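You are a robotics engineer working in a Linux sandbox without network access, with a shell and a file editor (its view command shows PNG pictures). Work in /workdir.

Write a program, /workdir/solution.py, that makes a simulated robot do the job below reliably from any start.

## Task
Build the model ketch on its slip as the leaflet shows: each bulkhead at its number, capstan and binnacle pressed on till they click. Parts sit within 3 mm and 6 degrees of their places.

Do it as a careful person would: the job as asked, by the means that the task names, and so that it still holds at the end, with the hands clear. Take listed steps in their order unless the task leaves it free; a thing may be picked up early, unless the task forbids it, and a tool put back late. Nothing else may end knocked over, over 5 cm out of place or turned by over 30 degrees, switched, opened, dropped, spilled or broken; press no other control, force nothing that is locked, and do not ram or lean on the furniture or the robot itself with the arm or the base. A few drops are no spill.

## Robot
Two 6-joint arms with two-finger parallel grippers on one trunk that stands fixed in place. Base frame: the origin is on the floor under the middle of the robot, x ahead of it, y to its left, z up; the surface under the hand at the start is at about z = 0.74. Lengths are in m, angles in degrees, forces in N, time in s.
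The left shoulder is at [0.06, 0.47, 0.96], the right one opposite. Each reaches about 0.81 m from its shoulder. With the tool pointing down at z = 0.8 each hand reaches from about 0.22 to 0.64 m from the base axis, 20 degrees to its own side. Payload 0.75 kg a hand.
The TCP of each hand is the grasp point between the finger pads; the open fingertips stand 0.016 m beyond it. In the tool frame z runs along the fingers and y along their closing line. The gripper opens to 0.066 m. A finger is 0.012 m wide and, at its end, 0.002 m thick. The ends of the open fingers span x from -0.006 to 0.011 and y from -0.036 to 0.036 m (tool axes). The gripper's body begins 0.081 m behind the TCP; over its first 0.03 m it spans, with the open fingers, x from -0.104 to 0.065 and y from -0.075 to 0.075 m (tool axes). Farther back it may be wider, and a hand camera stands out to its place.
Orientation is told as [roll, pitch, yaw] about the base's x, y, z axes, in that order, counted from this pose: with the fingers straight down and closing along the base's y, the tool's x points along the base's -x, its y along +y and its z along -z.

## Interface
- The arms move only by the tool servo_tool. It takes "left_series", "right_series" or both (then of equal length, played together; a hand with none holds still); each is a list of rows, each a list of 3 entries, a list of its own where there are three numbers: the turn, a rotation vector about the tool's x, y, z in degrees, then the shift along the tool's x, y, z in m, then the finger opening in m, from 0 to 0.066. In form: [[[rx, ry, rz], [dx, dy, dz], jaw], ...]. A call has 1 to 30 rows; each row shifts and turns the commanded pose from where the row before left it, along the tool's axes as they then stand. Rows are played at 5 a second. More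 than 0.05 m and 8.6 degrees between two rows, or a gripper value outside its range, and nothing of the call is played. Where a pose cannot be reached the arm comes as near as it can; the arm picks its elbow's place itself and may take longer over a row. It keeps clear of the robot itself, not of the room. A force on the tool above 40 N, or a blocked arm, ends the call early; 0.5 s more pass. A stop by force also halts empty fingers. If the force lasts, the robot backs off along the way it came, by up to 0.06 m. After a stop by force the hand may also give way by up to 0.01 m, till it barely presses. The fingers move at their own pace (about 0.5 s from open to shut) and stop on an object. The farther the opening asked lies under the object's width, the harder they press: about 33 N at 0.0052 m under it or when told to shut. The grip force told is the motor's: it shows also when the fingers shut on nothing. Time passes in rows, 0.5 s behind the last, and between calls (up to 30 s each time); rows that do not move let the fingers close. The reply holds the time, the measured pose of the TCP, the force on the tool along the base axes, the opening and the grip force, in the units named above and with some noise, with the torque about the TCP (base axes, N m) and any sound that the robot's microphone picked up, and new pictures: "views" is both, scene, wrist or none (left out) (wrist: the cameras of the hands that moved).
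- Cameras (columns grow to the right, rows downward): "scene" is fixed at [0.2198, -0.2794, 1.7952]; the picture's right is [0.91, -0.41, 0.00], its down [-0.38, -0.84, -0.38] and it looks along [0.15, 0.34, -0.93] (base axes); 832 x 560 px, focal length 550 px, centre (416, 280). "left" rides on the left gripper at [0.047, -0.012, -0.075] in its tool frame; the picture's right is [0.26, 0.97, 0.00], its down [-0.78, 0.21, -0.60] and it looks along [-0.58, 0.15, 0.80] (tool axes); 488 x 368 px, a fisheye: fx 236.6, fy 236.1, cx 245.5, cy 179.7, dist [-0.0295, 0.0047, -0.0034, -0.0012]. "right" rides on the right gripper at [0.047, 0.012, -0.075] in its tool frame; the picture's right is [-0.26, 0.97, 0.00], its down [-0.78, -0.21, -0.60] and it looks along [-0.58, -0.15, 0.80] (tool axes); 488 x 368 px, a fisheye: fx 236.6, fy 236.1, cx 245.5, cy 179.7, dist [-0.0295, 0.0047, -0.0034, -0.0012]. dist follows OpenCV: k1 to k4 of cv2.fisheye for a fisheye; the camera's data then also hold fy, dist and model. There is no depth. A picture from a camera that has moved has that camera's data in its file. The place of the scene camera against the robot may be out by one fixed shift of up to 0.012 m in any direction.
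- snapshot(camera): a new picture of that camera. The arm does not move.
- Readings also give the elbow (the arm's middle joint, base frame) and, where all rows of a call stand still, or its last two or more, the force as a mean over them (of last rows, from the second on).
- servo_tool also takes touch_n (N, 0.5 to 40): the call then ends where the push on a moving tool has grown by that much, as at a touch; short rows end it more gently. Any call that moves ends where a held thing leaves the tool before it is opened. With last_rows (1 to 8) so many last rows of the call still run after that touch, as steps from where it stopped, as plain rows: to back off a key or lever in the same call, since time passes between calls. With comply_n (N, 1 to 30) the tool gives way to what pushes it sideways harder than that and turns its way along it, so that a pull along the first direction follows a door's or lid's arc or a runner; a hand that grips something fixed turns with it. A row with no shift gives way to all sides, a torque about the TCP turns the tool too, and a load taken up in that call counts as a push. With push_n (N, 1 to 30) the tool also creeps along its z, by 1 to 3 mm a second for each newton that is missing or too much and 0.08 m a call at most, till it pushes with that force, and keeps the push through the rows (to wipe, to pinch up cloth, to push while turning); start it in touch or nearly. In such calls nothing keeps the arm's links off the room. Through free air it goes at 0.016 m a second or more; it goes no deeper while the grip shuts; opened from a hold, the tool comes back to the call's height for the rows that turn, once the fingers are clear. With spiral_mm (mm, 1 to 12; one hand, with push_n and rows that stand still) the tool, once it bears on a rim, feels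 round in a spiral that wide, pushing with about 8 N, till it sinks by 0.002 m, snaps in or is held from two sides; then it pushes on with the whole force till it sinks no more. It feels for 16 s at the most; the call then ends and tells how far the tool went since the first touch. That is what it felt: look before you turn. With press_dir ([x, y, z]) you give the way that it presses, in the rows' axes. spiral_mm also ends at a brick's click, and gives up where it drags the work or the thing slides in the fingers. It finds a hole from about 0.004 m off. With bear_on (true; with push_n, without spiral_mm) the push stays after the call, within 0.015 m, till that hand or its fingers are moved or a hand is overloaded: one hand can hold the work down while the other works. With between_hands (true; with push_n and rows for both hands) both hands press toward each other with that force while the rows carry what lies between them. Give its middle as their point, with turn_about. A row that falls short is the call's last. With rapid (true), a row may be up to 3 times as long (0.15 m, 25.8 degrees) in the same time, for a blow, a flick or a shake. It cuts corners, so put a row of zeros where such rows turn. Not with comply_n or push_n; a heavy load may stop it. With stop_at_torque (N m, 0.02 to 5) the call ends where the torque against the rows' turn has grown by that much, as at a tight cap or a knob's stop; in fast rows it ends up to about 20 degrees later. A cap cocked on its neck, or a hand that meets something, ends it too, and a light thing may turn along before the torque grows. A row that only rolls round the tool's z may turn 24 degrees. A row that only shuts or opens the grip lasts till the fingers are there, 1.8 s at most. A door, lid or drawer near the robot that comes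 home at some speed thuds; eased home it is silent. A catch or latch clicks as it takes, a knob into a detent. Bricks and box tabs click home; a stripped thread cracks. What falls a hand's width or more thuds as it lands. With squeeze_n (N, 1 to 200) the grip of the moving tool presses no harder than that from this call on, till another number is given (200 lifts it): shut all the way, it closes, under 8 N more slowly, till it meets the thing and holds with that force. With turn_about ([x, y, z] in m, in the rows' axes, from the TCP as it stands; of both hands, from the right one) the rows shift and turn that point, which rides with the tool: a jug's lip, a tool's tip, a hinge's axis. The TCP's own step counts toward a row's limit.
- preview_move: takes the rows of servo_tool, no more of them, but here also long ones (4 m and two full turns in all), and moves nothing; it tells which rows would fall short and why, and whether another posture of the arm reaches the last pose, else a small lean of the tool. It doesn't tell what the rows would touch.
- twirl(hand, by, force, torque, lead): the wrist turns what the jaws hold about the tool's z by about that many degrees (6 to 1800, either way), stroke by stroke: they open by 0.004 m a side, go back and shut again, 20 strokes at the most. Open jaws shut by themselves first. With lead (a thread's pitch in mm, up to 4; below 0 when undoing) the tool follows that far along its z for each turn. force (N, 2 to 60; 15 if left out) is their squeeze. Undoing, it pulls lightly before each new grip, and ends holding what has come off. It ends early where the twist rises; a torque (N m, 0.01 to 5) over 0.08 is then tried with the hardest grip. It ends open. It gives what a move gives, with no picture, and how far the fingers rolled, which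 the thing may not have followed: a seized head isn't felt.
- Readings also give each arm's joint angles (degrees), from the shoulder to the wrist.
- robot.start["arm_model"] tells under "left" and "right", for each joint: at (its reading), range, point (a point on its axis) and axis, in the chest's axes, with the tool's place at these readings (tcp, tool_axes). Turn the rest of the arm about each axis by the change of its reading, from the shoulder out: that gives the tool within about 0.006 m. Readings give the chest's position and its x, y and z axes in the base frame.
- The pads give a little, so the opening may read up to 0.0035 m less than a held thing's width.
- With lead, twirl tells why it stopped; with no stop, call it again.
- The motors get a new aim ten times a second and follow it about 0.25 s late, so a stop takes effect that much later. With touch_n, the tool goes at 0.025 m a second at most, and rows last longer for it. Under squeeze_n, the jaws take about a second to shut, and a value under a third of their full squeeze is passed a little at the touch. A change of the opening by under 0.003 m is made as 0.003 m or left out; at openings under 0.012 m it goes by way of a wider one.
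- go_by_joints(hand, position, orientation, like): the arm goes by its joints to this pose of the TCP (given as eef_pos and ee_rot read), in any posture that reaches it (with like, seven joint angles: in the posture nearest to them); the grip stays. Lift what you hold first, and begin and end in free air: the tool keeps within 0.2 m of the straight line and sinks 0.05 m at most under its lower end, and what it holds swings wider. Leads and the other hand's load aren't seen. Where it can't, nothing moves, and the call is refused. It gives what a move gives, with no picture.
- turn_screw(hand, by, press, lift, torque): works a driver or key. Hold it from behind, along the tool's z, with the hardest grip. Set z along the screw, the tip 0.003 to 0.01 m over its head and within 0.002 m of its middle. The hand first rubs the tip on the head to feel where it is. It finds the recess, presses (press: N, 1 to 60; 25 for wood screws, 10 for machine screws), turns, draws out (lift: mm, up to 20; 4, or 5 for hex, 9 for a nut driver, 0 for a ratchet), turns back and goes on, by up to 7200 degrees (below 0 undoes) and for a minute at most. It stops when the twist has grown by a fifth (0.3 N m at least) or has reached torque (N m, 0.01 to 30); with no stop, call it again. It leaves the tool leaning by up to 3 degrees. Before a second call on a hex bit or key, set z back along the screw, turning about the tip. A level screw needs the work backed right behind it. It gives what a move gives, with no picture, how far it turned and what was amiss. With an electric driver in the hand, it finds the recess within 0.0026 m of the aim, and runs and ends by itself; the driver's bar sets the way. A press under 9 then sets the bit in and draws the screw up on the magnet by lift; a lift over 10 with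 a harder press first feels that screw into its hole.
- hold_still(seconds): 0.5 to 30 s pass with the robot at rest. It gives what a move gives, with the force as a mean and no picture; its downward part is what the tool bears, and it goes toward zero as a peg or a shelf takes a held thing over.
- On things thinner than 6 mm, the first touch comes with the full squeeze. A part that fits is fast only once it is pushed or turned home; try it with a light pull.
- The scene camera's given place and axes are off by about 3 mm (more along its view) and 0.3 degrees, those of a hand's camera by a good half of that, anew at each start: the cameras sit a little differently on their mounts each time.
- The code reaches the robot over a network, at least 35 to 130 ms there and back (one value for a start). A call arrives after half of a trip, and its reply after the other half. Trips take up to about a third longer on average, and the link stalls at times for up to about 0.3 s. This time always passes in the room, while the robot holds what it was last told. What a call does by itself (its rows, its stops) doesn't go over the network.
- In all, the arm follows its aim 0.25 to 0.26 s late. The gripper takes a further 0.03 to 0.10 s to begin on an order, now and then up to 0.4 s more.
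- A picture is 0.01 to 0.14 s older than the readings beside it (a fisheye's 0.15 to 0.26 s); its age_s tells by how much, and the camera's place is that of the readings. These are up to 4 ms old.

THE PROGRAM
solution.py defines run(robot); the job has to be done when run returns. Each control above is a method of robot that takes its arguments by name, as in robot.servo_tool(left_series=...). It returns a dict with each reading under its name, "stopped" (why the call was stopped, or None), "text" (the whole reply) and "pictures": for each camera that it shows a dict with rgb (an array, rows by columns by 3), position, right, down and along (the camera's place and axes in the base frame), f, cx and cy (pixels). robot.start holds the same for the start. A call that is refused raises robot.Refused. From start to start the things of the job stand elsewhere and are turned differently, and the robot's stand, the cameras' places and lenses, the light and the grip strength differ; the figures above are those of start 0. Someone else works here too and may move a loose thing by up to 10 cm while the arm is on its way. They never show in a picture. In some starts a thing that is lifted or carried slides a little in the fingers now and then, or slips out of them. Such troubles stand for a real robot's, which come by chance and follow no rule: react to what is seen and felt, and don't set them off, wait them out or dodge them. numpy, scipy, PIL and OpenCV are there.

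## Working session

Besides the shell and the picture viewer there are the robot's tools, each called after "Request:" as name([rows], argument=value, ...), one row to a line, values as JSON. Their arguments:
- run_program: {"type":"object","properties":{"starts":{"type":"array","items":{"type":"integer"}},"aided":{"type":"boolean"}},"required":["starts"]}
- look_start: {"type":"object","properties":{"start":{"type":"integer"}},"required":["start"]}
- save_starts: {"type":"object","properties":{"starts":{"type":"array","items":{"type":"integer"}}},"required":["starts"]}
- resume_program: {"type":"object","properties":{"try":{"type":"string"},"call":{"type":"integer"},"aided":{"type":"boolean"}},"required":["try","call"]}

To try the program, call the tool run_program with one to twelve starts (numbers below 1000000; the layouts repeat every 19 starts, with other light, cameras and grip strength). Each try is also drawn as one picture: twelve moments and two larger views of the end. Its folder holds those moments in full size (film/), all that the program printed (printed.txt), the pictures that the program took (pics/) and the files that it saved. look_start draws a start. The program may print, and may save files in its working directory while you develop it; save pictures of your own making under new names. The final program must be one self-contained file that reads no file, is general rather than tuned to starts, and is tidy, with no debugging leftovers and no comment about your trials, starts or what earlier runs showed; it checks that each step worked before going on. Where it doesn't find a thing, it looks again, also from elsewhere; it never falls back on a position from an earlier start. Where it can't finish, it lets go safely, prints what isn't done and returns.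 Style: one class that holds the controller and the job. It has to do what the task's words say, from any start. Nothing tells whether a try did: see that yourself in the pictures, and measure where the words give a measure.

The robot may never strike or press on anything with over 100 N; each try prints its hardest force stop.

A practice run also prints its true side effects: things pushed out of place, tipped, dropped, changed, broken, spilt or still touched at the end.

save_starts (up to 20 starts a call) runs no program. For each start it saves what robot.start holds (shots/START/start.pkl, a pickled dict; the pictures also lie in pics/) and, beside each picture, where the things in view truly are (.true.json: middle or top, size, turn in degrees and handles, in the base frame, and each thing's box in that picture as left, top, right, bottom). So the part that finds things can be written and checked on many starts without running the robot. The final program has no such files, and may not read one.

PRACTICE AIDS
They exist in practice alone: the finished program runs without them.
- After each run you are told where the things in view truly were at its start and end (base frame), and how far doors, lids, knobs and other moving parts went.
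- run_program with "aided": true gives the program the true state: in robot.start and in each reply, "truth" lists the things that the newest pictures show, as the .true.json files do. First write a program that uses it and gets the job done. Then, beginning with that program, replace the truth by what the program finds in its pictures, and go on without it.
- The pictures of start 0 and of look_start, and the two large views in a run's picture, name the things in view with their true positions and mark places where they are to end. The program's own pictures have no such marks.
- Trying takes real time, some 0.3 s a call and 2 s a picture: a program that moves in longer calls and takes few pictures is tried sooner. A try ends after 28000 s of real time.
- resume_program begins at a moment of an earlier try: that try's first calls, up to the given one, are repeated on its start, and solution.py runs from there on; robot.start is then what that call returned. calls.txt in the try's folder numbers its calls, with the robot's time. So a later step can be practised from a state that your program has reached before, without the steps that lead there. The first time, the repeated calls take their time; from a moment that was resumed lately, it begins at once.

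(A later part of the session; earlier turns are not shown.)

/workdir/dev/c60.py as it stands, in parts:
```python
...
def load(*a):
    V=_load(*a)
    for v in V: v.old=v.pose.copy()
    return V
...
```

Request:
save_starts(starts=[320,321,322,323,324,325,326,327,328,329,330,331,332,333,334,335,336,337,338,339])

```text
shots/320: start.pkl, pics/000_scene.true.json, pics/000_right.true.json, pics/000_left.true.json
shots/321: start.pkl, pics/000_scene.true.json, pics/000_right.true.json, pics/000_left.true.json
shots/322: start.pkl, pics/000_scene.true.json, pics/000_right.true.json, pics/000_left.true.json
shots/323: start.pkl, pics/000_scene.true.json, pics/000_right.true.json, pics/000_left.true.json
shots/324: start.pkl, pics/000_scene.true.json, pics/000_right.true.json, pics/000_left.true.json
shots/325: start.pkl, pics/000_scene.true.json, pics/000_right.true.json, pics/000_left.true.json
shots/326: start.pkl, pics/000_scene.true.json, pics/000_right.true.json, pics/000_left.true.json
shots/327: start.pkl, pics/000_scene.true.json, pics/000_right.true.json, pics/000_left.true.json
shots/328: start.pkl, pics/000_scene.true.json, pics/000_right.true.json, pics/000_left.true.json
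shots/329: start.pkl, pics/000_scene.true.json, pics/000_right.true.json, pics/000_left.true.json
shots/330: start.pkl, pics/000_scene.true.json, pics/000_right.true.json, pics/000_left.true.json
shots/331: start.pkl, pics/000_scene.true.json, pics/000_right.true.json, pics/000_left.true.json
shots/332: start.pkl, pics/000_scene.true.json, pics/000_right.true.json, pics/000_left.true.json
shots/333: start.pkl, pics/000_scene.true.json, pics/000_right.true.json, pics/000_left.true.json
shots/334: start.pkl, pics/000_scene.true.json, pics/000_right.true.json, pics/000_left.true.json
shots/335: start.pkl, pics/000_scene.true.json, pics/000_right.true.json, pics/000_left.true.json
shots/336: start.pkl, pics/000_scene.true.json, pics/000_right.true.json, pics/000_left.true.json
shots/337: start.pkl, pics/000_scene.true.json, pics/000_right.true.json, pics/000_left.true.json
shots/338: start.pkl, pics/000_scene.true.json, pics/000_right.true.json, pics/000_left.true.json
shots/339: start.pkl, pics/000_scene.true.json, pics/000_right.true.json, pics/000_left.true.json
```

Request:
save_starts(starts=[340,341,342,343,344,345,346,347,348,349,350,351,352,353,354,355,356,357,358,359])

```text
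shots/340: start.pkl, pics/000_scene.true.json, pics/000_right.true.json, pics/000_left.true.json
shots/341: start.pkl, pics/000_scene.true.json, pics/000_right.true.json, pics/000_left.true.json
shots/342: start.pkl, pics/000_scene.true.json, pics/000_right.true.json, pics/000_left.true.json
shots/343: start.pkl, pics/000_scene.true.json, pics/000_right.true.json, pics/000_left.true.json
shots/344: start.pkl, pics/000_scene.true.json, pics/000_right.true.json, pics/000_left.true.json
shots/345: start.pkl, pics/000_scene.true.json, pics/000_right.true.json, pics/000_left.true.json
shots/346: start.pkl, pics/000_scene.true.json, pics/000_right.true.json, pics/000_left.true.json
shots/347: start.pkl, pics/000_scene.true.json, pics/000_right.true.json, pics/000_left.true.json
shots/348: start.pkl, pics/000_scene.true.json, pics/000_right.true.json, pics/000_left.true.json
shots/349: start.pkl, pics/000_scene.true.json, pics/000_right.true.json, pics/000_left.true.json
shots/350: start.pkl, pics/000_scene.true.json, pics/000_right.true.json, pics/000_left.true.json
shots/351: start.pkl, pics/000_scene.true.json, pics/000_right.true.json, pics/000_left.true.json
shots/352: start.pkl, pics/000_scene.true.json, pics/000_right.true.json, pics/000_left.true.json
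shots/353: start.pkl, pics/000_scene.true.json, pics/000_right.true.json, pics/000_left.true.json
shots/354: start.pkl, pics/000_scene.true.json, pics/000_right.true.json, pics/000_left.true.json
shots/355: start.pkl, pics/000_scene.true.json, pics/000_right.true.json, pics/000_left.true.json
shots/356: start.pkl, pics/000_scene.true.json, pics/000_right.true.json, pics/000_left.true.json
shots/357: start.pkl, pics/000_scene.true.json, pics/000_right.true.json, pics/000_left.true.json
shots/358: start.pkl, pics/000_scene.true.json, pics/000_right.true.json, pics/000_left.true.json
shots/359: start.pkl, pics/000_scene.true.json, pics/000_right.true.json, pics/000_left.true.json
```

Request:
save_starts(starts=[360,361,362,363,364,365,366,367,368,369,370,371,372,373,374,375,376,377,378,379])

```text
shots/360: start.pkl, pics/000_scene.true.json, pics/000_right.true.json, pics/000_left.true.json
shots/361: start.pkl, pics/000_scene.true.json, pics/000_right.true.json, pics/000_left.true.json
shots/362: start.pkl, pics/000_scene.true.json, pics/000_right.true.json, pics/000_left.true.json
shots/363: start.pkl, pics/000_scene.true.json, pics/000_right.true.json, pics/000_left.true.json
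shots/364: start.pkl, pics/000_scene.true.json, pics/000_right.true.json, pics/000_left.true.json
shots/365: start.pkl, pics/000_scene.true.json, pics/000_right.true.json, pics/000_left.true.json
shots/366: start.pkl, pics/000_scene.true.json, pics/000_right.true.json, pics/000_left.true.json
shots/367: start.pkl, pics/000_scene.true.json, pics/000_right.true.json, pics/000_left.true.json
shots/368: start.pkl, pics/000_scene.true.json, pics/000_right.true.json, pics/000_left.true.json
shots/369: start.pkl, pics/000_scene.true.json, pics/000_right.true.json, pics/000_left.true.json
shots/370: start.pkl, pics/000_scene.true.json, pics/000_right.true.json, pics/000_left.true.json
shots/371: start.pkl, pics/000_scene.true.json, pics/000_right.true.json, pics/000_left.true.json
shots/372: start.pkl, pics/000_scene.true.json, pics/000_right.true.json, pics/000_left.true.json
shots/373: start.pkl, pics/000_scene.true.json, pics/000_right.true.json, pics/000_left.true.json
shots/374: start.pkl, pics/000_scene.true.json, pics/000_right.true.json, pics/000_left.true.json
shots/375: start.pkl, pics/000_scene.true.json, pics/000_right.true.json, pics/000_left.true.json
shots/376: start.pkl, pics/000_scene.true.json, pics/000_right.true.json, pics/000_left.true.json
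shots/377: start.pkl, pics/000_scene.true.json, pics/000_right.true.json, pics/000_left.true.json
shots/378: start.pkl, pics/000_scene.true.json, pics/000_right.true.json, pics/000_left.true.json
shots/379: start.pkl, pics/000_scene.true.json, pics/000_right.true.json, pics/000_left.true.json
```

```bash
cd /workdir && cat > dev/c90.py <<'E'
import glob,json,numpy as np,re,collections
P={}
for f in glob.glob('runs/*_start*/pics/000_scene.json')+glob.glob('shots/*/pics/000_scene.json'):
    k=int(re.search(r'(?:start|shots/)(\d+)',f).group(1)); j=json.load(open(f)); P[k]=np.r_[j['position'],j['f']]
M={l:np.median([v for k,v in P.items() if k%19==l],0) for l in range(19)}
print(len(P))
for k,v in sorted(P.items()):
    if np.linalg.norm((v-M[k%19])[:3])>.3: print(k,k%19,v.round(2),M[k%19].round(2))
E
python3 dev/c90.py
```

```text
152
1 1 [-2.000e-02  1.800e-01  2.190e+00  7.693e+02] [1.100e-01 1.000e-01 1.870e+00 5.253e+02]
3 3 [2.000e-01 1.200e-01 1.880e+00 4.353e+02] [8.000e-02 1.500e-01 2.180e+00 7.325e+02]
6 6 [9.000e-02 2.900e-01 1.840e+00 6.209e+02] [1.000e-02 5.000e-02 2.040e+00 7.693e+02]
13 13 [1.300e-01 1.300e-01 2.200e+00 7.693e+02] [2.1000e-01 7.0000e-02 1.8700e+00 6.3425e+02]
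15 15 [-1.000e-01  1.900e-01  2.150e+00  7.466e+02] [4.0000e-02 3.0000e-02 1.8400e+00 5.3655e+02]
16 16 [ 1.000e-01 -2.300e-01  2.150e+00  7.693e+02] [2.8000e-01 2.0000e-02 1.8700e+00 5.9275e+02]
17 17 [1.800e-01 3.100e-01 1.840e+00 5.629e+02] [ 1.500e-01 -1.700e-01  1.870e+00  5.941e+02]
19 0 [ 4.000e-02 -8.800e-01  1.740e+00  7.693e+02] [ 1.4000e-01 -1.0000e-02  1.8300e+00  5.9065e+02]
20 1 [-5.000e-02  2.400e-01  2.170e+00  7.458e+02] [1.100e-01 1.000e-01 1.870e+00 5.253e+02]
24 5 [1.300e-01 4.000e-02 2.200e+00 7.693e+02] [2.200e-01 9.000e-02 1.870e+00 6.848e+02]
43 5 [ 3.000e-01 -3.000e-01  1.810e+00  6.027e+02] [2.200e-01 9.000e-02 1.870e+00 6.848e+02]
101 6 [ 9.000e-02 -7.900e-01  1.470e+00  6.616e+02] [1.000e-02 5.000e-02 2.040e+00 7.693e+02]
103 8 [9.000e-02 3.200e-01 2.180e+00 7.693e+02] [1.300e-01 1.100e-01 1.870e+00 6.151e+02]
106 11 [-1.200e-01 -7.500e-01  1.280e+00  7.189e+02] [1.0000e-01 5.0000e-02 1.8700e+00 6.4715e+02]
201 11 [6.000e-02 1.400e-01 2.190e+00 7.693e+02] [1.0000e-01 5.0000e-02 1.8700e+00 6.4715e+02]
204 14 [ 1.000e-01 -6.000e-02  2.200e+00  7.231e+02] [ 2.100e-01 -4.000e-02  1.860e+00  5.018e+02]
207 17 [-5.000e-02  2.700e-01  2.160e+00  7.693e+02] [ 1.500e-01 -1.700e-01  1.870e+00  5.941e+02]
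209 0 [-1.200e-01 -6.000e-02  2.130e+00  7.693e+02] [ 1.4000e-01 -1.0000e-02  1.8300e+00  5.9065e+02]
210 1 [ 1.300e-01 -2.100e-01  1.840e+00  5.117e+02] [1.100e-01 1.000e-01 1.870e+00 5.253e+02]
214 5 [1.300e-01 5.000e-02 2.200e+00 7.693e+02] [2.200e-01 9.000e-02 1.870e+00 6.848e+02]
217 8 [5.000e-02 4.700e-01 2.120e+00 7.693e+02] [1.300e-01 1.100e-01 1.870e+00 6.151e+02]
227 18 [-3.000e-02  1.100e-01  2.190e+00  7.693e+02] [3.000e-02 1.000e-01 1.870e+00 5.696e+02]
248 1 [-5.000e-02  9.000e-02  2.190e+00  7.693e+02] [1.100e-01 1.000e-01 1.870e+00 5.253e+02]
252 5 [1.300e-01 2.200e-01 2.190e+00 7.693e+02] [2.200e-01 9.000e-02 1.870e+00 6.848e+02]
254 7 [-2.500e-01 -1.210e+00  1.960e+00  7.693e+02] [-8.000e-02  6.000e-02  2.050e+00  7.693e+02]
259 12 [2.00e-01 6.00e-02 1.85e+00 4.61e+02] [7.000e-02 2.000e-01 2.110e+00 6.676e+02]
301 16 [-2.700e-01 -1.000e+00  2.060e+00  7.693e+02] [2.8000e-01 2.0000e-02 1.8700e+00 5.9275e+02]
303 18 [3.000e-02 5.000e-02 2.210e+00 7.693e+02] [3.000e-02 1.000e-01 1.870e+00 5.696e+02]
307 3 [2.200e-01 2.700e-01 1.850e+00 5.084e+02] [8.000e-02 1.500e-01 2.180e+00 7.325e+02]
308 4 [2.100e-01 3.000e-02 1.890e+00 5.711e+02] [6.0000e-02 8.0000e-02 2.1900e+00 7.4825e+02]
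309 5 [9.000e-02 2.200e-01 2.180e+00 7.693e+02] [2.200e-01 9.000e-02 1.870e+00 6.848e+02]
314 10 [2.500e-01 3.900e-01 1.800e+00 4.916e+02] [2.2000e-01 6.0000e-02 1.8600e+00 6.7915e+02]
315 11 [9.000e-02 1.000e-01 2.200e+00 6.972e+02] [1.0000e-01 5.0000e-02 1.8700e+00 6.4715e+02]
318 14 [9.000e-02 1.200e-01 2.190e+00 7.141e+02] [ 2.100e-01 -4.000e-02  1.860e+00  5.018e+02]
319 15 [-5.000e-02  5.000e-02  2.180e+00  7.693e+02] [4.0000e-02 3.0000e-02 1.8400e+00 5.3655e+02]
324 1 [ 1.000e-01 -2.700e-01  1.820e+00  5.286e+02] [1.100e-01 1.000e-01 1.870e+00 5.253e+02]
325 2 [2.000e-02 1.800e-01 2.150e+00 7.162e+02] [ 1.500e-01 -2.400e-01  1.810e+00  6.043e+02]
327 4 [2.300e-01 1.000e-02 1.900e+00 5.095e+02] [6.0000e-02 8.0000e-02 2.1900e+00 7.4825e+02]
333 10 [-8.000e-02 -6.500e-01  1.900e+00  7.693e+02] [2.2000e-01 6.0000e-02 1.8600e+00 6.7915e+02]
334 11 [ 1.100e-01 -2.800e-01  1.810e+00  5.971e+02] [1.0000e-01 5.0000e-02 1.8700e+00 6.4715e+02]
338 15 [1.300e-01 3.200e-01 1.820e+00 5.245e+02] [4.0000e-02 3.0000e-02 1.8400e+00 5.3655e+02]
339 16 [6.000e-02 2.300e-01 2.160e+00 7.693e+02] [2.8000e-01 2.0000e-02 1.8700e+00 5.9275e+02]
340 17 [ 3.000e-02 -7.100e-01  1.990e+00  7.693e+02] [ 1.500e-01 -1.700e-01  1.870e+00  5.941e+02]
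341 18 [1.00e-02 2.80e-01 2.18e+00 6.90e+02] [3.000e-02 1.000e-01 1.870e+00 5.696e+02]
343 1 [ 1.60e-01 -2.80e-01  1.83e+00  5.22e+02] [1.100e-01 1.000e-01 1.870e+00 5.253e+02]
351 9 [ 1.10e-01 -3.00e-01  1.81e+00  5.02e+02] [1.800e-01 1.600e-01 1.850e+00 4.782e+02]
352 10 [1.200e-01 1.200e-01 2.190e+00 7.693e+02] [2.2000e-01 6.0000e-02 1.8600e+00 6.7915e+02]
354 12 [2.400e-01 3.500e-01 1.780e+00 5.118e+02] [7.000e-02 2.000e-01 2.110e+00 6.676e+02]
355 13 [0.000e+00 1.900e-01 2.160e+00 7.693e+02] [2.1000e-01 7.0000e-02 1.8700e+00 6.3425e+02]
357 15 [-2.000e-02 -7.500e-01  1.890e+00  7.538e+02] [4.0000e-02 3.0000e-02 1.8400e+00 5.3655e+02]
361 0 [-7.000e-02  1.500e-01  2.160e+00  7.693e+02] [ 1.4000e-01 -1.0000e-02  1.8300e+00  5.9065e+02]
366 5 [ 1.300e-01 -4.000e-02  2.200e+00  7.693e+02] [2.200e-01 9.000e-02 1.870e+00 6.848e+02]
367 6 [-4.800e-01 -1.060e+00  2.040e+00  7.693e+02] [1.000e-02 5.000e-02 2.040e+00 7.693e+02]
368 7 [-3.800e-01 -9.400e-01  2.160e+00  7.693e+02] [-8.000e-02  6.000e-02  2.050e+00  7.693e+02]
369 8 [-8.000e-02 -0.000e+00  2.150e+00  7.693e+02] [1.300e-01 1.100e-01 1.870e+00 6.151e+02]
372 11 [ 8.000e-02 -5.000e-02  2.200e+00  7.693e+02] [1.0000e-01 5.0000e-02 1.8700e+00 6.4715e+02]
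373 12 [2.200e-01 1.000e-02 1.850e+00 5.698e+02] [7.000e-02 2.000e-01 2.110e+00 6.676e+02]
1005 17 [-2.000e-02  3.500e-01  2.150e+00  7.693e+02] [ 1.500e-01 -1.700e-01  1.870e+00  5.941e+02]
```

```bash
cd /workdir && python3 - <<'E'
import cv2,numpy as np
ims=[]
for k in (301,333,340,357,367,368):
    im=cv2.resize(cv2.imread(f'shots/{k}/pics/000_scene.png'),None,fx=.62,fy=.62,interpolation=cv2.INTER_AREA); cv2.putText(im,str(k),(5,20),0,.7,(0,0,255),2); ims.append(im)
cv2.imwrite('v/a.png',np.vstack([np.hstack(ims[:3]),np.hstack(ims[3:])]))
E
sed -n 125,204p src/seek.py; cat src/fit.py | sed -n '/^def match_shape/,$p'; cat dev/m11.py
```

```text
def poses_at(point, key, tips, count):
    """Poses that put a key at the point, with the thing tipped in the given ways and turned in so many; a long key
    takes more turns."""
    count *= 1 + len(key.anchors) // 3
    yaws = np.array([turn(Z * 2 * np.pi * k / count) for k in range(count)])
    poses = np.tile(np.eye(4), (len(key.anchors), len(tips), count, 1, 1))
    poses[..., :3, :3] = yaws @ np.array(tips)[:, None]
    poses[..., :3, 3] = point - np.einsum('a...ij,aj->a...i', poses[..., :3, :3], key.anchors)
    return poses.reshape(-1, 4, 4)


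def play_of(shift, angle):
    """A spread of shifts along the base's axes and turns about them."""
    return swing(np.eye(4), np.zeros(3), shift, angle)


def recognise(views, thing, poses, spread, others):
    """Fit a thing's edges from each of the poses; gives the fit whose edges and colours agree best."""
    def ranked(starts, reaches, spacing):
        fits = []
        for T in starts:
            about = spread.copy()
            about[:3] += np.cross(spread[3:].T, -T[:3, :3] @ thing.solid.centre).T
            fits.append(fit_shape(views, thing.shape, T, about, others, reaches, spacing=spacing))
        for fit, score in zip(fits, coat_scores(views, thing.coats, np.array([fit.pose for fit in fits]))):
            fit.score = score
        return sorted(fits, key=lambda fit: -fit.merit - 0.3 * fit.score)

    poses = np.array([fit.pose for fit in ranked(poses, (8, 5), 4.0)])
    poses = poses[distinct(thing, poses, 3 * MM, 10 * DEG)[:5]]
    if thing.twin is not None:
        poses = np.r_[poses, poses[:2] @ thing.twin]
    best = ranked(poses, (5, 3, 2, 2), 2.5)[0]
    if best.share > 0.75 or best.score < 0.25:
        return best
    poses = scatter(thing, np.array([best.pose] * 8), 0.6 * spread, np.random.default_rng(0))
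    return ranked([best.pose, *poses], (6, 4, 3, 2, 2), 2.5)[0]


def any_attitude(views, thing, key, point, others):
    """Fit a thing whose key is at the point, however it is turned."""
    if len(thing.turns) > 2:
        tips = [turn(X * angle * DEG) for angle in range(0, 181, 30 if len(key.anchors) == 1 else 10)]
    else:
        downs = [down for down in grid_points(*[(-1, 0, 1)] * 3) if 0 < np.abs(down).sum() < 3]
        tips = [Rotation.align_vectors([-Z], [down])[0].as_matrix() for down in downs]
    poses, _ = climb(views, thing, poses_at(point, key, tips, 16), play_of(2 * MM, 0), 300)
    poses = poses[distinct(thing, poses, 1, 20 * DEG)[:48]]
    if thing.solid.radius > 0.036:
        poses, _ = climb(views, thing, poses, play_of(2 * MM, 8 * DEG), 24)
    return recognise(views, thing, poses, play_of(3 * MM, 15 * DEG), others)


def any_slide(views, thing, tool, grip, others):
    """Fit a held thing that may have slid and swung between the fingers."""
    steps = grid_points(*[np.arange(-9, 10, 3) * MM] * 2, np.arange(-48, 49, 6) * DEG)
    poses = np.array([tool @ PADS @ pose((x, 0, z), turn(Y * angle)) @ inverse(PADS) @ grip for x, z, angle in steps])
    scores = coat_scores(views, thing.coats, poses) - np.sum((steps * (20, 20, 0.3)) ** 2, 1)
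    poses = poses[np.argsort(-scores)[:200]]
    poses = poses[distinct(thing, poses, 4 * MM, 8 * DEG)[:24]]
    return recognise(views, thing, np.r_[poses, [tool @ grip]], play_of(2 * MM, 5 * DEG), others)


def astray(T, goal):
    """How far a base stands from a goal, with its turn counted as a length."""
    return np.linalg.norm(difference(T, goal) * (1, 1, 0, 0, 0, 0.12))


def skew_of(tool, width, shares):
    """A change of a grasp, in the tool's frame, by shares of what leaves each finger at its side of a thing so wide."""
    up = tool[2, :3]
    turns = unit(np.cross(Y, up)) * min(6 * MM / width, 35 * DEG), Y * 8 * DEG, up * min(13 * MM / width, 48 * DEG)
    return PADS @ pose(np.array([shares[0], 0, shares[1]]) * 3 * MM, turn(shares[2:] @ turns)) @ inverse(PADS)


def aim_off(tries):
    """Where to aim beside the measured seat after so many tries that landed on its rim."""
    return (tries > 1) * 0.9 * MM * np.array([np.cos(2.4 * tries), np.sin(2.4 * tries), 0])
def match_shape(view, shape, T, spread, others=()):
    """Fit a shape, with as wide a search as the spread of its pose calls for."""
    arms = (shape.a[::max(1, len(shape.a) // 40)]) @ T[:3, :3].T
    pixels = project(view, arms + T[:3, 3])
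    inside = in_picture(view, pixels, -30)
    if not inside.any():
        return Record(pose=T, share=0.0, count=0, merit=0.0, cov=spread @ spread.T)
    moved = [project(view, arms + T[:3, 3] + step[:3] + np.cross(step[3:], arms)) - pixels for step in spread.T]
    doubt = np.sqrt(np.square(moved).sum((0, 2)))[inside].mean()
    spacing = np.clip(np.ptp(pixels[inside], axis=0).max() / 30, 2.0, 4.0)
    if doubt > 1.6:
        return seek_shape(view, shape, T, spread, others, spacing=spacing, draws=3000 if doubt > 5 else 720)
    return fit_shape([view], shape, T, spread, others, (4, 2.5, 2), spacing=spacing)
def run(robot):
    d=Dev(robot)
    try:
        ok=d.persist(d.bench, lambda _: all(arm.calibrated for arm in d.arms.values()), lambda _: d.survey(), 14)
        d.overview()
        E={t.name:(d.middle(t)-d.robot.T[t.name]['centre'])/MM for t in [d.slip,d.rack,d.board]+d.parts if t.name in d.robot.T}
        d.note('ERRORS',' '.join('%s=%.0f'%(n.replace('bulkhead ','b'),np.linalg.norm(e)) for n,e in E.items()))
        d.note('LOST',[t.name for t in d.things.values() if t.lost],'unseen',[t.name for t in d.parts if t.name not in E])
        M=d.rack.stock; k,j=linear_sum_assignment(M,maximize=True); B=d.board.stock
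        d.note('STOCK',''.join(map(str,np.argsort(j)+1)),'min %.2f margin %.2f masts %.2f %.2f'%(M[k,j].min(),np.min([M[a,b]-np.delete(M[:,b],a).max() for a,b in zip(k,j)]),B[0,0]+B[1,1]-B[0,1]-B[1,0],min(B[0,0],B[1,1])))
    except Exception: d.note(traceback.format_exc())
    d.save(); print('\n'*3000)
```

View /workdir/v/a.png

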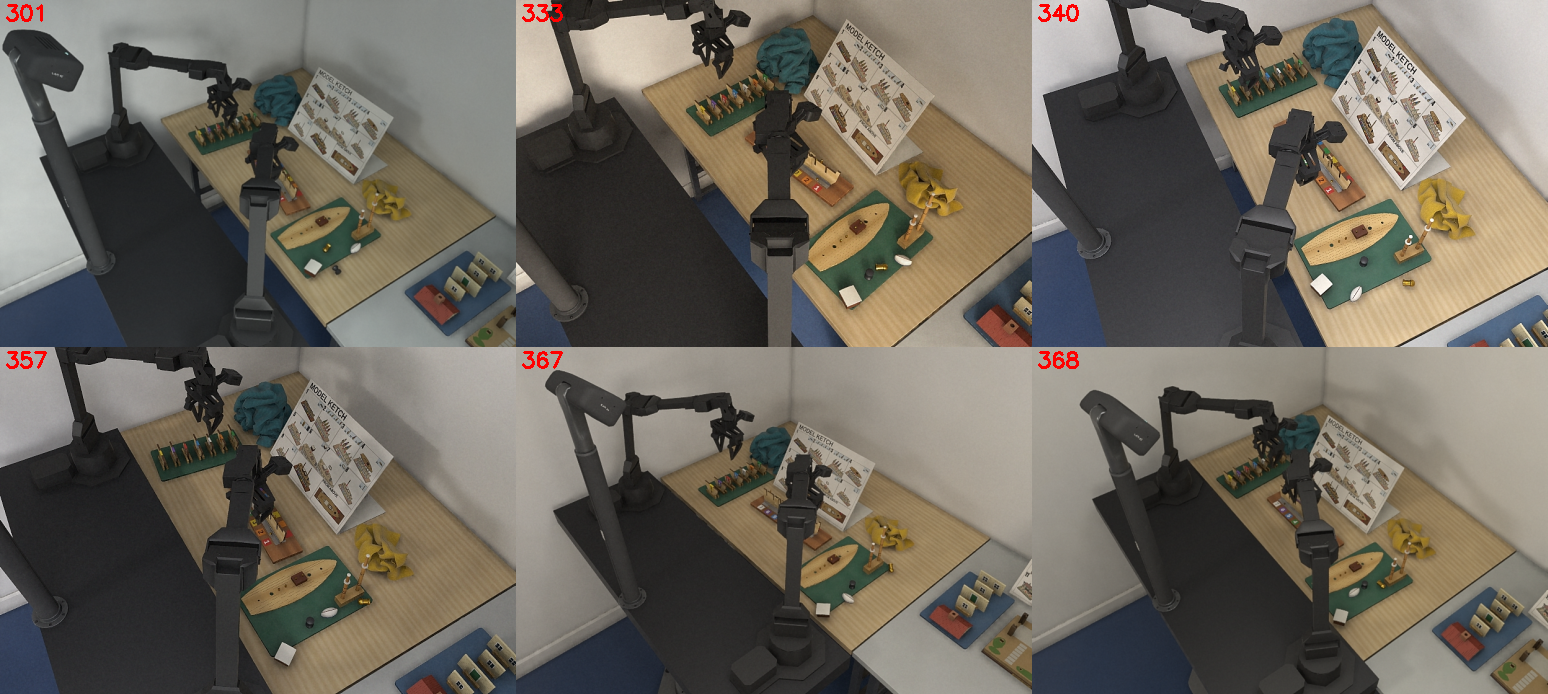

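```bash
cd /workdir && ls && wc -l src/*.py && cat src/find.py
```

```text
bak
dev
pics
runs
shots
solution.py
src
start0
v
   113 src/arm.py
   248 src/find.py
   116 src/fit.py
   361 src/geo.py
   425 src/job.py
   246 src/kit.py
     5 src/main.py
   264 src/move.py
   299 src/plan.py
   204 src/seek.py
   167 src/world.py
  2448 total

    # ------------------------------------------------------------ finding things

    def overview(self, choice=0):
        """A picture of the scene camera with the arms swung out of its way; a later choice swings them elsewhere."""
        points = grid_points(np.arange(0.22, 0.65, 0.03), np.arange(-0.55, 0.6, 0.03), [TABLE])
        postures = [REST] + [UPRIGHT + np.r_[waist, 0, 0, 0, 0, 0] * DEG for waist in (-30, -60, -90)]
        eye = Record(pose=self.place(self.scene), screens=[])
        for arm in self.arms.values():
            free = [in_sight(eye, points, self.screens(arm, q)).mean() + 0.04 * q[0] for q in postures]
            q = postures[np.argsort(free)[-1 - choice]]
            if not arm.held and np.abs(self.joints(arm) - q).max() > 8 * DEG:
                self.travel(arm, q)
        view = self.snap(self.scene)
        self.set_screens(view)
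        return view

    def look(self, point, things=(), sights=(), ranges=(0.15, 0.2), arms=None):
        """A picture of a place from the nearest free hand that can take one."""
        arms = arms or sorted(self.arms.values(), key=lambda arm: np.linalg.norm(arm.shoulder - point))
        for ranges, arm in product((ranges, (0.24, 0.29, 0.35, 0.42)), arms):
            q = None if arm.held else self.viewpoint(arm, point, things, sights, ranges)
            if q is not None:
                self.travel(arm, q, WIDEST)
                view = self.snap(arm.camera)
                view.sight = self.sight(arm.camera, point)
                self.set_screens(view)
                self.observe(view, *self.landmarks(point)[:None if arm.calibrated else 1])
                return view
        raise RuntimeError('no camera has a place to look from')

    def landmarks(self, point):
        """The bases near a point, the nearest first."""
        bases = [(np.linalg.norm(self.middle(base) - point), base) for base in (self.slip, self.rack, self.board) if not base.lost]
        return [base for distance, base in sorted(bases, key=lambda pair: pair[0]) if distance < 0.33]

    def find(self, thing, views=()):
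        """Search for a thing until it is measured again: in the pictures at hand, then in new ones from more and more places."""
        locate = self.locate_bench if thing is self.bench else self.locate_part if thing.host else self.locate_base
        places = [self.middle(thing)[:2]] * thing.known + [(0.4, y) for y in (-0.4, -0.15, 0.15, 0.4)]
        looks = [partial(self.look, np.r_[place, TABLE + 0.03], ranges=(0.26, 0.32)) for place in places if self.arms['left'].calibrated]
        thing.refuted = []
        for look in [None] * bool(views) + [self.overview, *looks, partial(self.overview, 1)]:
            try:
                if locate(thing, *([look()] if look else views)):
                    return
            except RuntimeError as trouble:
                print(f'looking for the {thing.name}: {trouble}')
                thing.lost = True
        raise LookupError(f'the {thing.name} is nowhere to be seen')

    def locate_bench(self, bench, view):
        """The bench stands square in front of the robot."""
        spread = play_of((0.025, 0.07, 0), Z * 0.5 * DEG)
        fits = [seek_shape(view, bench.shape, flat_pose(x, 0.05, TABLE, 0), spread) for x in np.arange(0.55, 0.81, 0.05)]
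        scores = coat_scores([view], bench.coats, np.array([fit.pose for fit in fits]))
        fit = fits[np.argmax(scores + [fit.merit for fit in fits])]
        if fit.share > 0.3:
            self.put(bench, None, fit.pose, (0.015, 0.015, 0.3 * MM), (0.05 * DEG, 0.05 * DEG, DEG))
            self.measure(view, bench, 0.3)
        return not bench.lost

    def bench_points(self, view, height):
        """Points at a height over that part of the bench where the view can show loose things."""
        points = grid_points(np.arange(0.1, 0.85, 0.004), np.arange(-0.65, 0.7, 0.004), [TABLE + height])
        x, y, _ = apply(inverse(self.place(self.bench)), points).T
        near = np.linalg.norm(points - view.pose[:3, 3], axis=1) < (0.45 if view.fisheye else 2)
        return points[(-0.4 < x) & (x < np.where(np.abs(y) < 0.27, -0.05, 0.08)) & (np.abs(y) < 0.595) & near]

    def key_spots(self, views, thing, key, points, count):
        taken = [apply(self.place(other), c.corners) for other in self.known(thing, self.bench) if not other.lost
                 for c in other.coats if alike(c.colour, key.colour)]
        return spots(views, key, points, taken, count) if len(points) else []

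    def level_pose(self, view, thing, height):
        """Where one picture shows a big thing that stands level at a height over the bench, or None."""
        seeds = [poses_at(point, key, [np.eye(3)], 36) for key in thing.keys
                 for point in self.key_spots([view], thing, key, self.bench_points(view, height + key.centre[2]),
                                             90 if key.size > 0.1 else 6)]
        if not seeds:
            return None
        poses = np.array([poses[coat_scores([view], thing.coats, poses).argmax()] for poses in seeds])
        poses, _ = climb([view], thing, poses, play_of((0.012, 0.012, 0), Z * 4 * DEG), len(poses))
        poses = poses[distinct(thing, poses, 0.02, 8 * DEG)[:6]]
        poses = poses if thing.twin is None else np.r_[poses, poses[:3] @ thing.twin]
        others = self.shapes(self.root(thing), *self.riders(self.root(thing)))
        fits = [seek_shape(view, thing.shape, T, play_of((0.012, 0.012, 2 * MM), Z * 2.5 * DEG), others, 2) for T in poses]
        scores = coat_scores([view], thing.coats, np.array([fit.pose for fit in fits]))
        best = np.argmax(scores + [fit.merit for fit in fits])
        return fits[best].pose if fits[best].share > 0.45 and scores[best] > 0.4 else None

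    def nearby_pose(self, view, base):
        """Where one picture shows the edges of a base, or of the deck on it, around where it was; or None."""
        guide = self.deck if self.deck.parent is base else base
        place, spread = self.place(guide), play_of((0.02, 0.02, 2 * MM), Z * 4 * DEG)
        fits = [seek_shape(view, guide.shape, nudged(place, np.r_[x, y, 0, 0, 0, 3 * yaw]), spread, tries=2)
                for x, y, yaw in product((0, -0.06, 0.06), repeat=3)]
        fit = max(fits, key=lambda fit: fit.merit)
        return fit.pose @ inverse(place) @ self.place(base) if fit.share > 0.4 else None

    def locate_base(self, base, view):
        """The slip's colours do not show under its deck. A rack keeps its way round."""
        T = None if self.deck.parent is base else self.level_pose(view, base, 0)
        if T is None and base.known:
            T = self.nearby_pose(view, base)
        if T is None:
            return False
        yaw = yaw_of(T) + np.pi * (base is self.rack and T[:3, 0] @ base.local[:3, 0] < 0)
        self.put(base, None, flat_pose(*T[:2, 3], TABLE, yaw), (0.015, 0.015, 0.3 * MM), (0.1 * DEG, 0.1 * DEG, 2 * DEG))
        self.shows(view, base)
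        return not self.arms['left'].calibrated or self.verify(base)

    def take_stock(self, view, base):
        """Tell which part stands in which place of a base, by the colours that this picture and the earlier ones show."""
        parts = [part for part in self.parts if part.store == base.name]
        if parts:
            base.stock += np.array([coat_scores([view], part.keys, self.place(base) @ base.places) for part in parts])
            for k, place in zip(*linear_sum_assignment(base.stock, maximize=True)):
                self.put(parts[k], base, base.places[place], (0.6 * MM, 1.5 * MM, 0.5 * MM), DEG)
                parts[k].lost = base.stock[k, place] < 0.2

    def guess_usual(self, view, part):
        """Suppose a part to be in its store, in its seat or lying level, if the picture suggests it."""
        base, host = self.things.get(part.store), self.things[part.host]
        others = [other.local[:3, 3] for other in self.known(part) if other.parent is base and not other.lost]
        places = [(base, place) for place in (base.places if base else ())
                  if not any(np.linalg.norm(place[:3, 3] - other) < 0.01 for other in others)]
        places += [(host, part.seat)] * (self.slip is self.root(host) and part.touched)
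        if places:
            scores = coat_scores([view], part.coats, np.array([self.place(parent) @ local for parent, local in places]))
            if scores.max() > 0.15:
                self.put(part, *places[scores.argmax()], (0.6 * MM, 1.5 * MM, 0.5 * MM + 4 * MM * part.touched), DEG)
                return True
        T = self.level_pose(view, part, MAT * MM) if part is self.deck else None
        if T is not None:
            self.put(part, None, T, (0.01, 0.01, 3 * MM), 1.5 * DEG)
            self.measure(view, part)
        return T is not None

    def verify(self, thing):
        """Measure a thing from two sides; it counts as lost unless it shows."""
        sights, seen = [], []
        for _ in range(2):
            view = self.look(self.middle(thing), [thing], sights)
            sights.append(view.sight)
            seen.append(self.shows(view, thing))
        thing.lost = seen.count(True) <= seen.count(False)
        return not thing.lost

    def shows(self, view, thing):
        """Whether a picture shows a thing's edges and colours where it is supposed to be (None: out of sight)."""
        if self.deck.parent is thing:
            seen = self.observe(view, self.deck)
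            return seen['slip'] or seen['deck']
        return self.observe(view, thing)[thing.name] and (thing.host is None or self.looks_like(view, thing))

    def looks_like(self, view, part):
        """Whether a picture shows a part's colours at its place, and not rather those of another part from its store."""
        place = self.place(part)[None]
        rivals = [coat_scores([view], other.keys, place)[0] for other in self.parts if other.store == part.store == 'rack']
        return bool(coat_scores([view], part.coats, place)[0] > 0.15
                    and coat_scores([view], part.keys, place)[0] + 0.25 > max(rivals, default=-1))

    def likely_places(self, view, part):
        """Where a picture suggests that a part lies, as (score, view, key, pose); parts are laid out on their board."""
        found, others = [], self.shapes(part)
        for key in part.keys:
            for point in self.key_spots([view], part, key, self.bench_points(view, 0.018), 10):
                poses = poses_at(point, key, part.stances[:, :3, :3], 16)
                poses, scores = climb([view], part, poses, play_of((3 * MM, 3 * MM, 0), Z * 10 * DEG), 4)
                around = project(view, point + grid_points(*[np.linspace(-1, 1, 12) * (key.size + 0.025)] * 2, [0]))
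                clutter = np.max([sample(colour_map(view, colour), around) for colour in (key.colour, 'yellow')], 0).mean()
                covered = not in_sight(view, np.array([[*point[:2], TABLE + 0.01]]), others)[0]
                off_board = (np.abs(apply(inverse(self.place(self.board)), point)[:2]) > (0.21, 0.2)).any()
                doubt = 1.5 * max(clutter - (key.size / (key.size + 0.025)) ** 2 / 4, 0) + 0.3 * covered
                if scores[0] - doubt > 0.2:
                    uppermost = max(part.keys, key=lambda key: key.area * np.maximum(key.normals @ poses[0, 2, :3], 0).mean())
                    found.append((scores[0] - doubt - 0.5 * (off_board and not part.touched), view, uppermost, poses[0]))
        return found

    def locate_part(self, part, *views):
        if self.guess_usual(views[0], part):
            guess = self.middle(part)
            part.lost = not self.verify(part) or np.linalg.norm(self.middle(part) - guess) > 0.015
            if not part.lost:
                return True
        places = [place for view in views for place in self.likely_places(view, part)]
        for _, view, key, T in sorted(places, key=lambda place: -place[0])[:2 + len(views)]:
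            point = apply(T, key.centre)
            if sum(np.linalg.norm(point - other) < 0.02 for other in part.refuted) < 2:
                part.refuted.append(point)
                if self.examine(view, part, key, T):
                    return True
        part.known = False
        return False

    def examine(self, first, part, key, T):
        """Look from two sides at what a first picture suggested, and fit the part there in any attitude."""
        point, views = apply(T, key.centre), []
        back = unit(first.pose[:3, 3] - point)
        around = grid_points(*[np.arange(-0.018, 0.019, 0.003)] * 2, [0])
        for heights in (np.arange(-0.018, 0.13 if part.touched else 0.03, 0.003), np.arange(-0.018, 0.019, 0.003)):
            self.put(part, None, shifted(T, point - apply(T, key.centre)), 0.01, 10 * DEG)
            part.lost = True
            views.append(self.look(point, [part], [view.sight for view in views]))
            points = (point + around[:, None] + np.outer(heights, back / back[2])).reshape(-1, 3)
            found = self.key_spots([first, *views][-2:], part, key, points[points[:, 2] > TABLE], 1)
            if not found:
                return False
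            point = found[0]
        fit = any_attitude(views, part, key, point, self.shapes(part))
        solids = [(base.solid, self.place(base)) for base in (self.slip, self.rack, self.board) if not base.lost]
        sunk = max(TABLE - apply(fit.pose, part.solid.points)[:, 2].min(), -clearance([(part.solid, fit.pose)], solids, 0))
        if fit.share > 0.33 and fit.score > min(0.35, 0.6 - fit.share / 2) and sunk < 6 * MM:
            self.put(part, None, fit.pose, 2 * MM, 4 * DEG)
            seen = self.measure(views[1], part, max(0.4, 1 - 1.2 * fit.share)).good
            part.lost = not (seen and any(self.looks_like(view, part) for view in views))
        return not part.lost

    def survey(self):
        """Find everything, and calibrate each arm by looking at the two bases nearest to it."""
        bases, views = [self.slip, self.board, self.rack], [self.overview()]
        for base in [self.bench] + bases:
            self.find(base, views)
            self.take_stock(views[0], base)
        self.guess_usual(views[0], self.deck)
        for arm in self.arms.values():
            for base in sorted(bases, key=lambda base: np.linalg.norm(self.middle(base) - arm.shoulder))[1::-1]:
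                sights = []
                for _ in range(2):
                    view = self.look(self.middle(base), [base], sights, (0.2, 0.26), [arm])
                    self.take_stock(view, base)
                    sights.append(view.sight)
                    views += [view] * (base is self.board)
            arm.calibrated = True
        for base in bases:
            base.home = self.place(base)
        for part in self.parts:
            if part.lost:
                with suppress(LookupError):
                    self.find(part, views)

    @staticmethod
    def root(thing):
        """What a thing stands on in the end, short of the bench."""
        while thing.parent is not None and not hasattr(thing.parent, 'shoulder'):
            thing = thing.parent
        return thing
```

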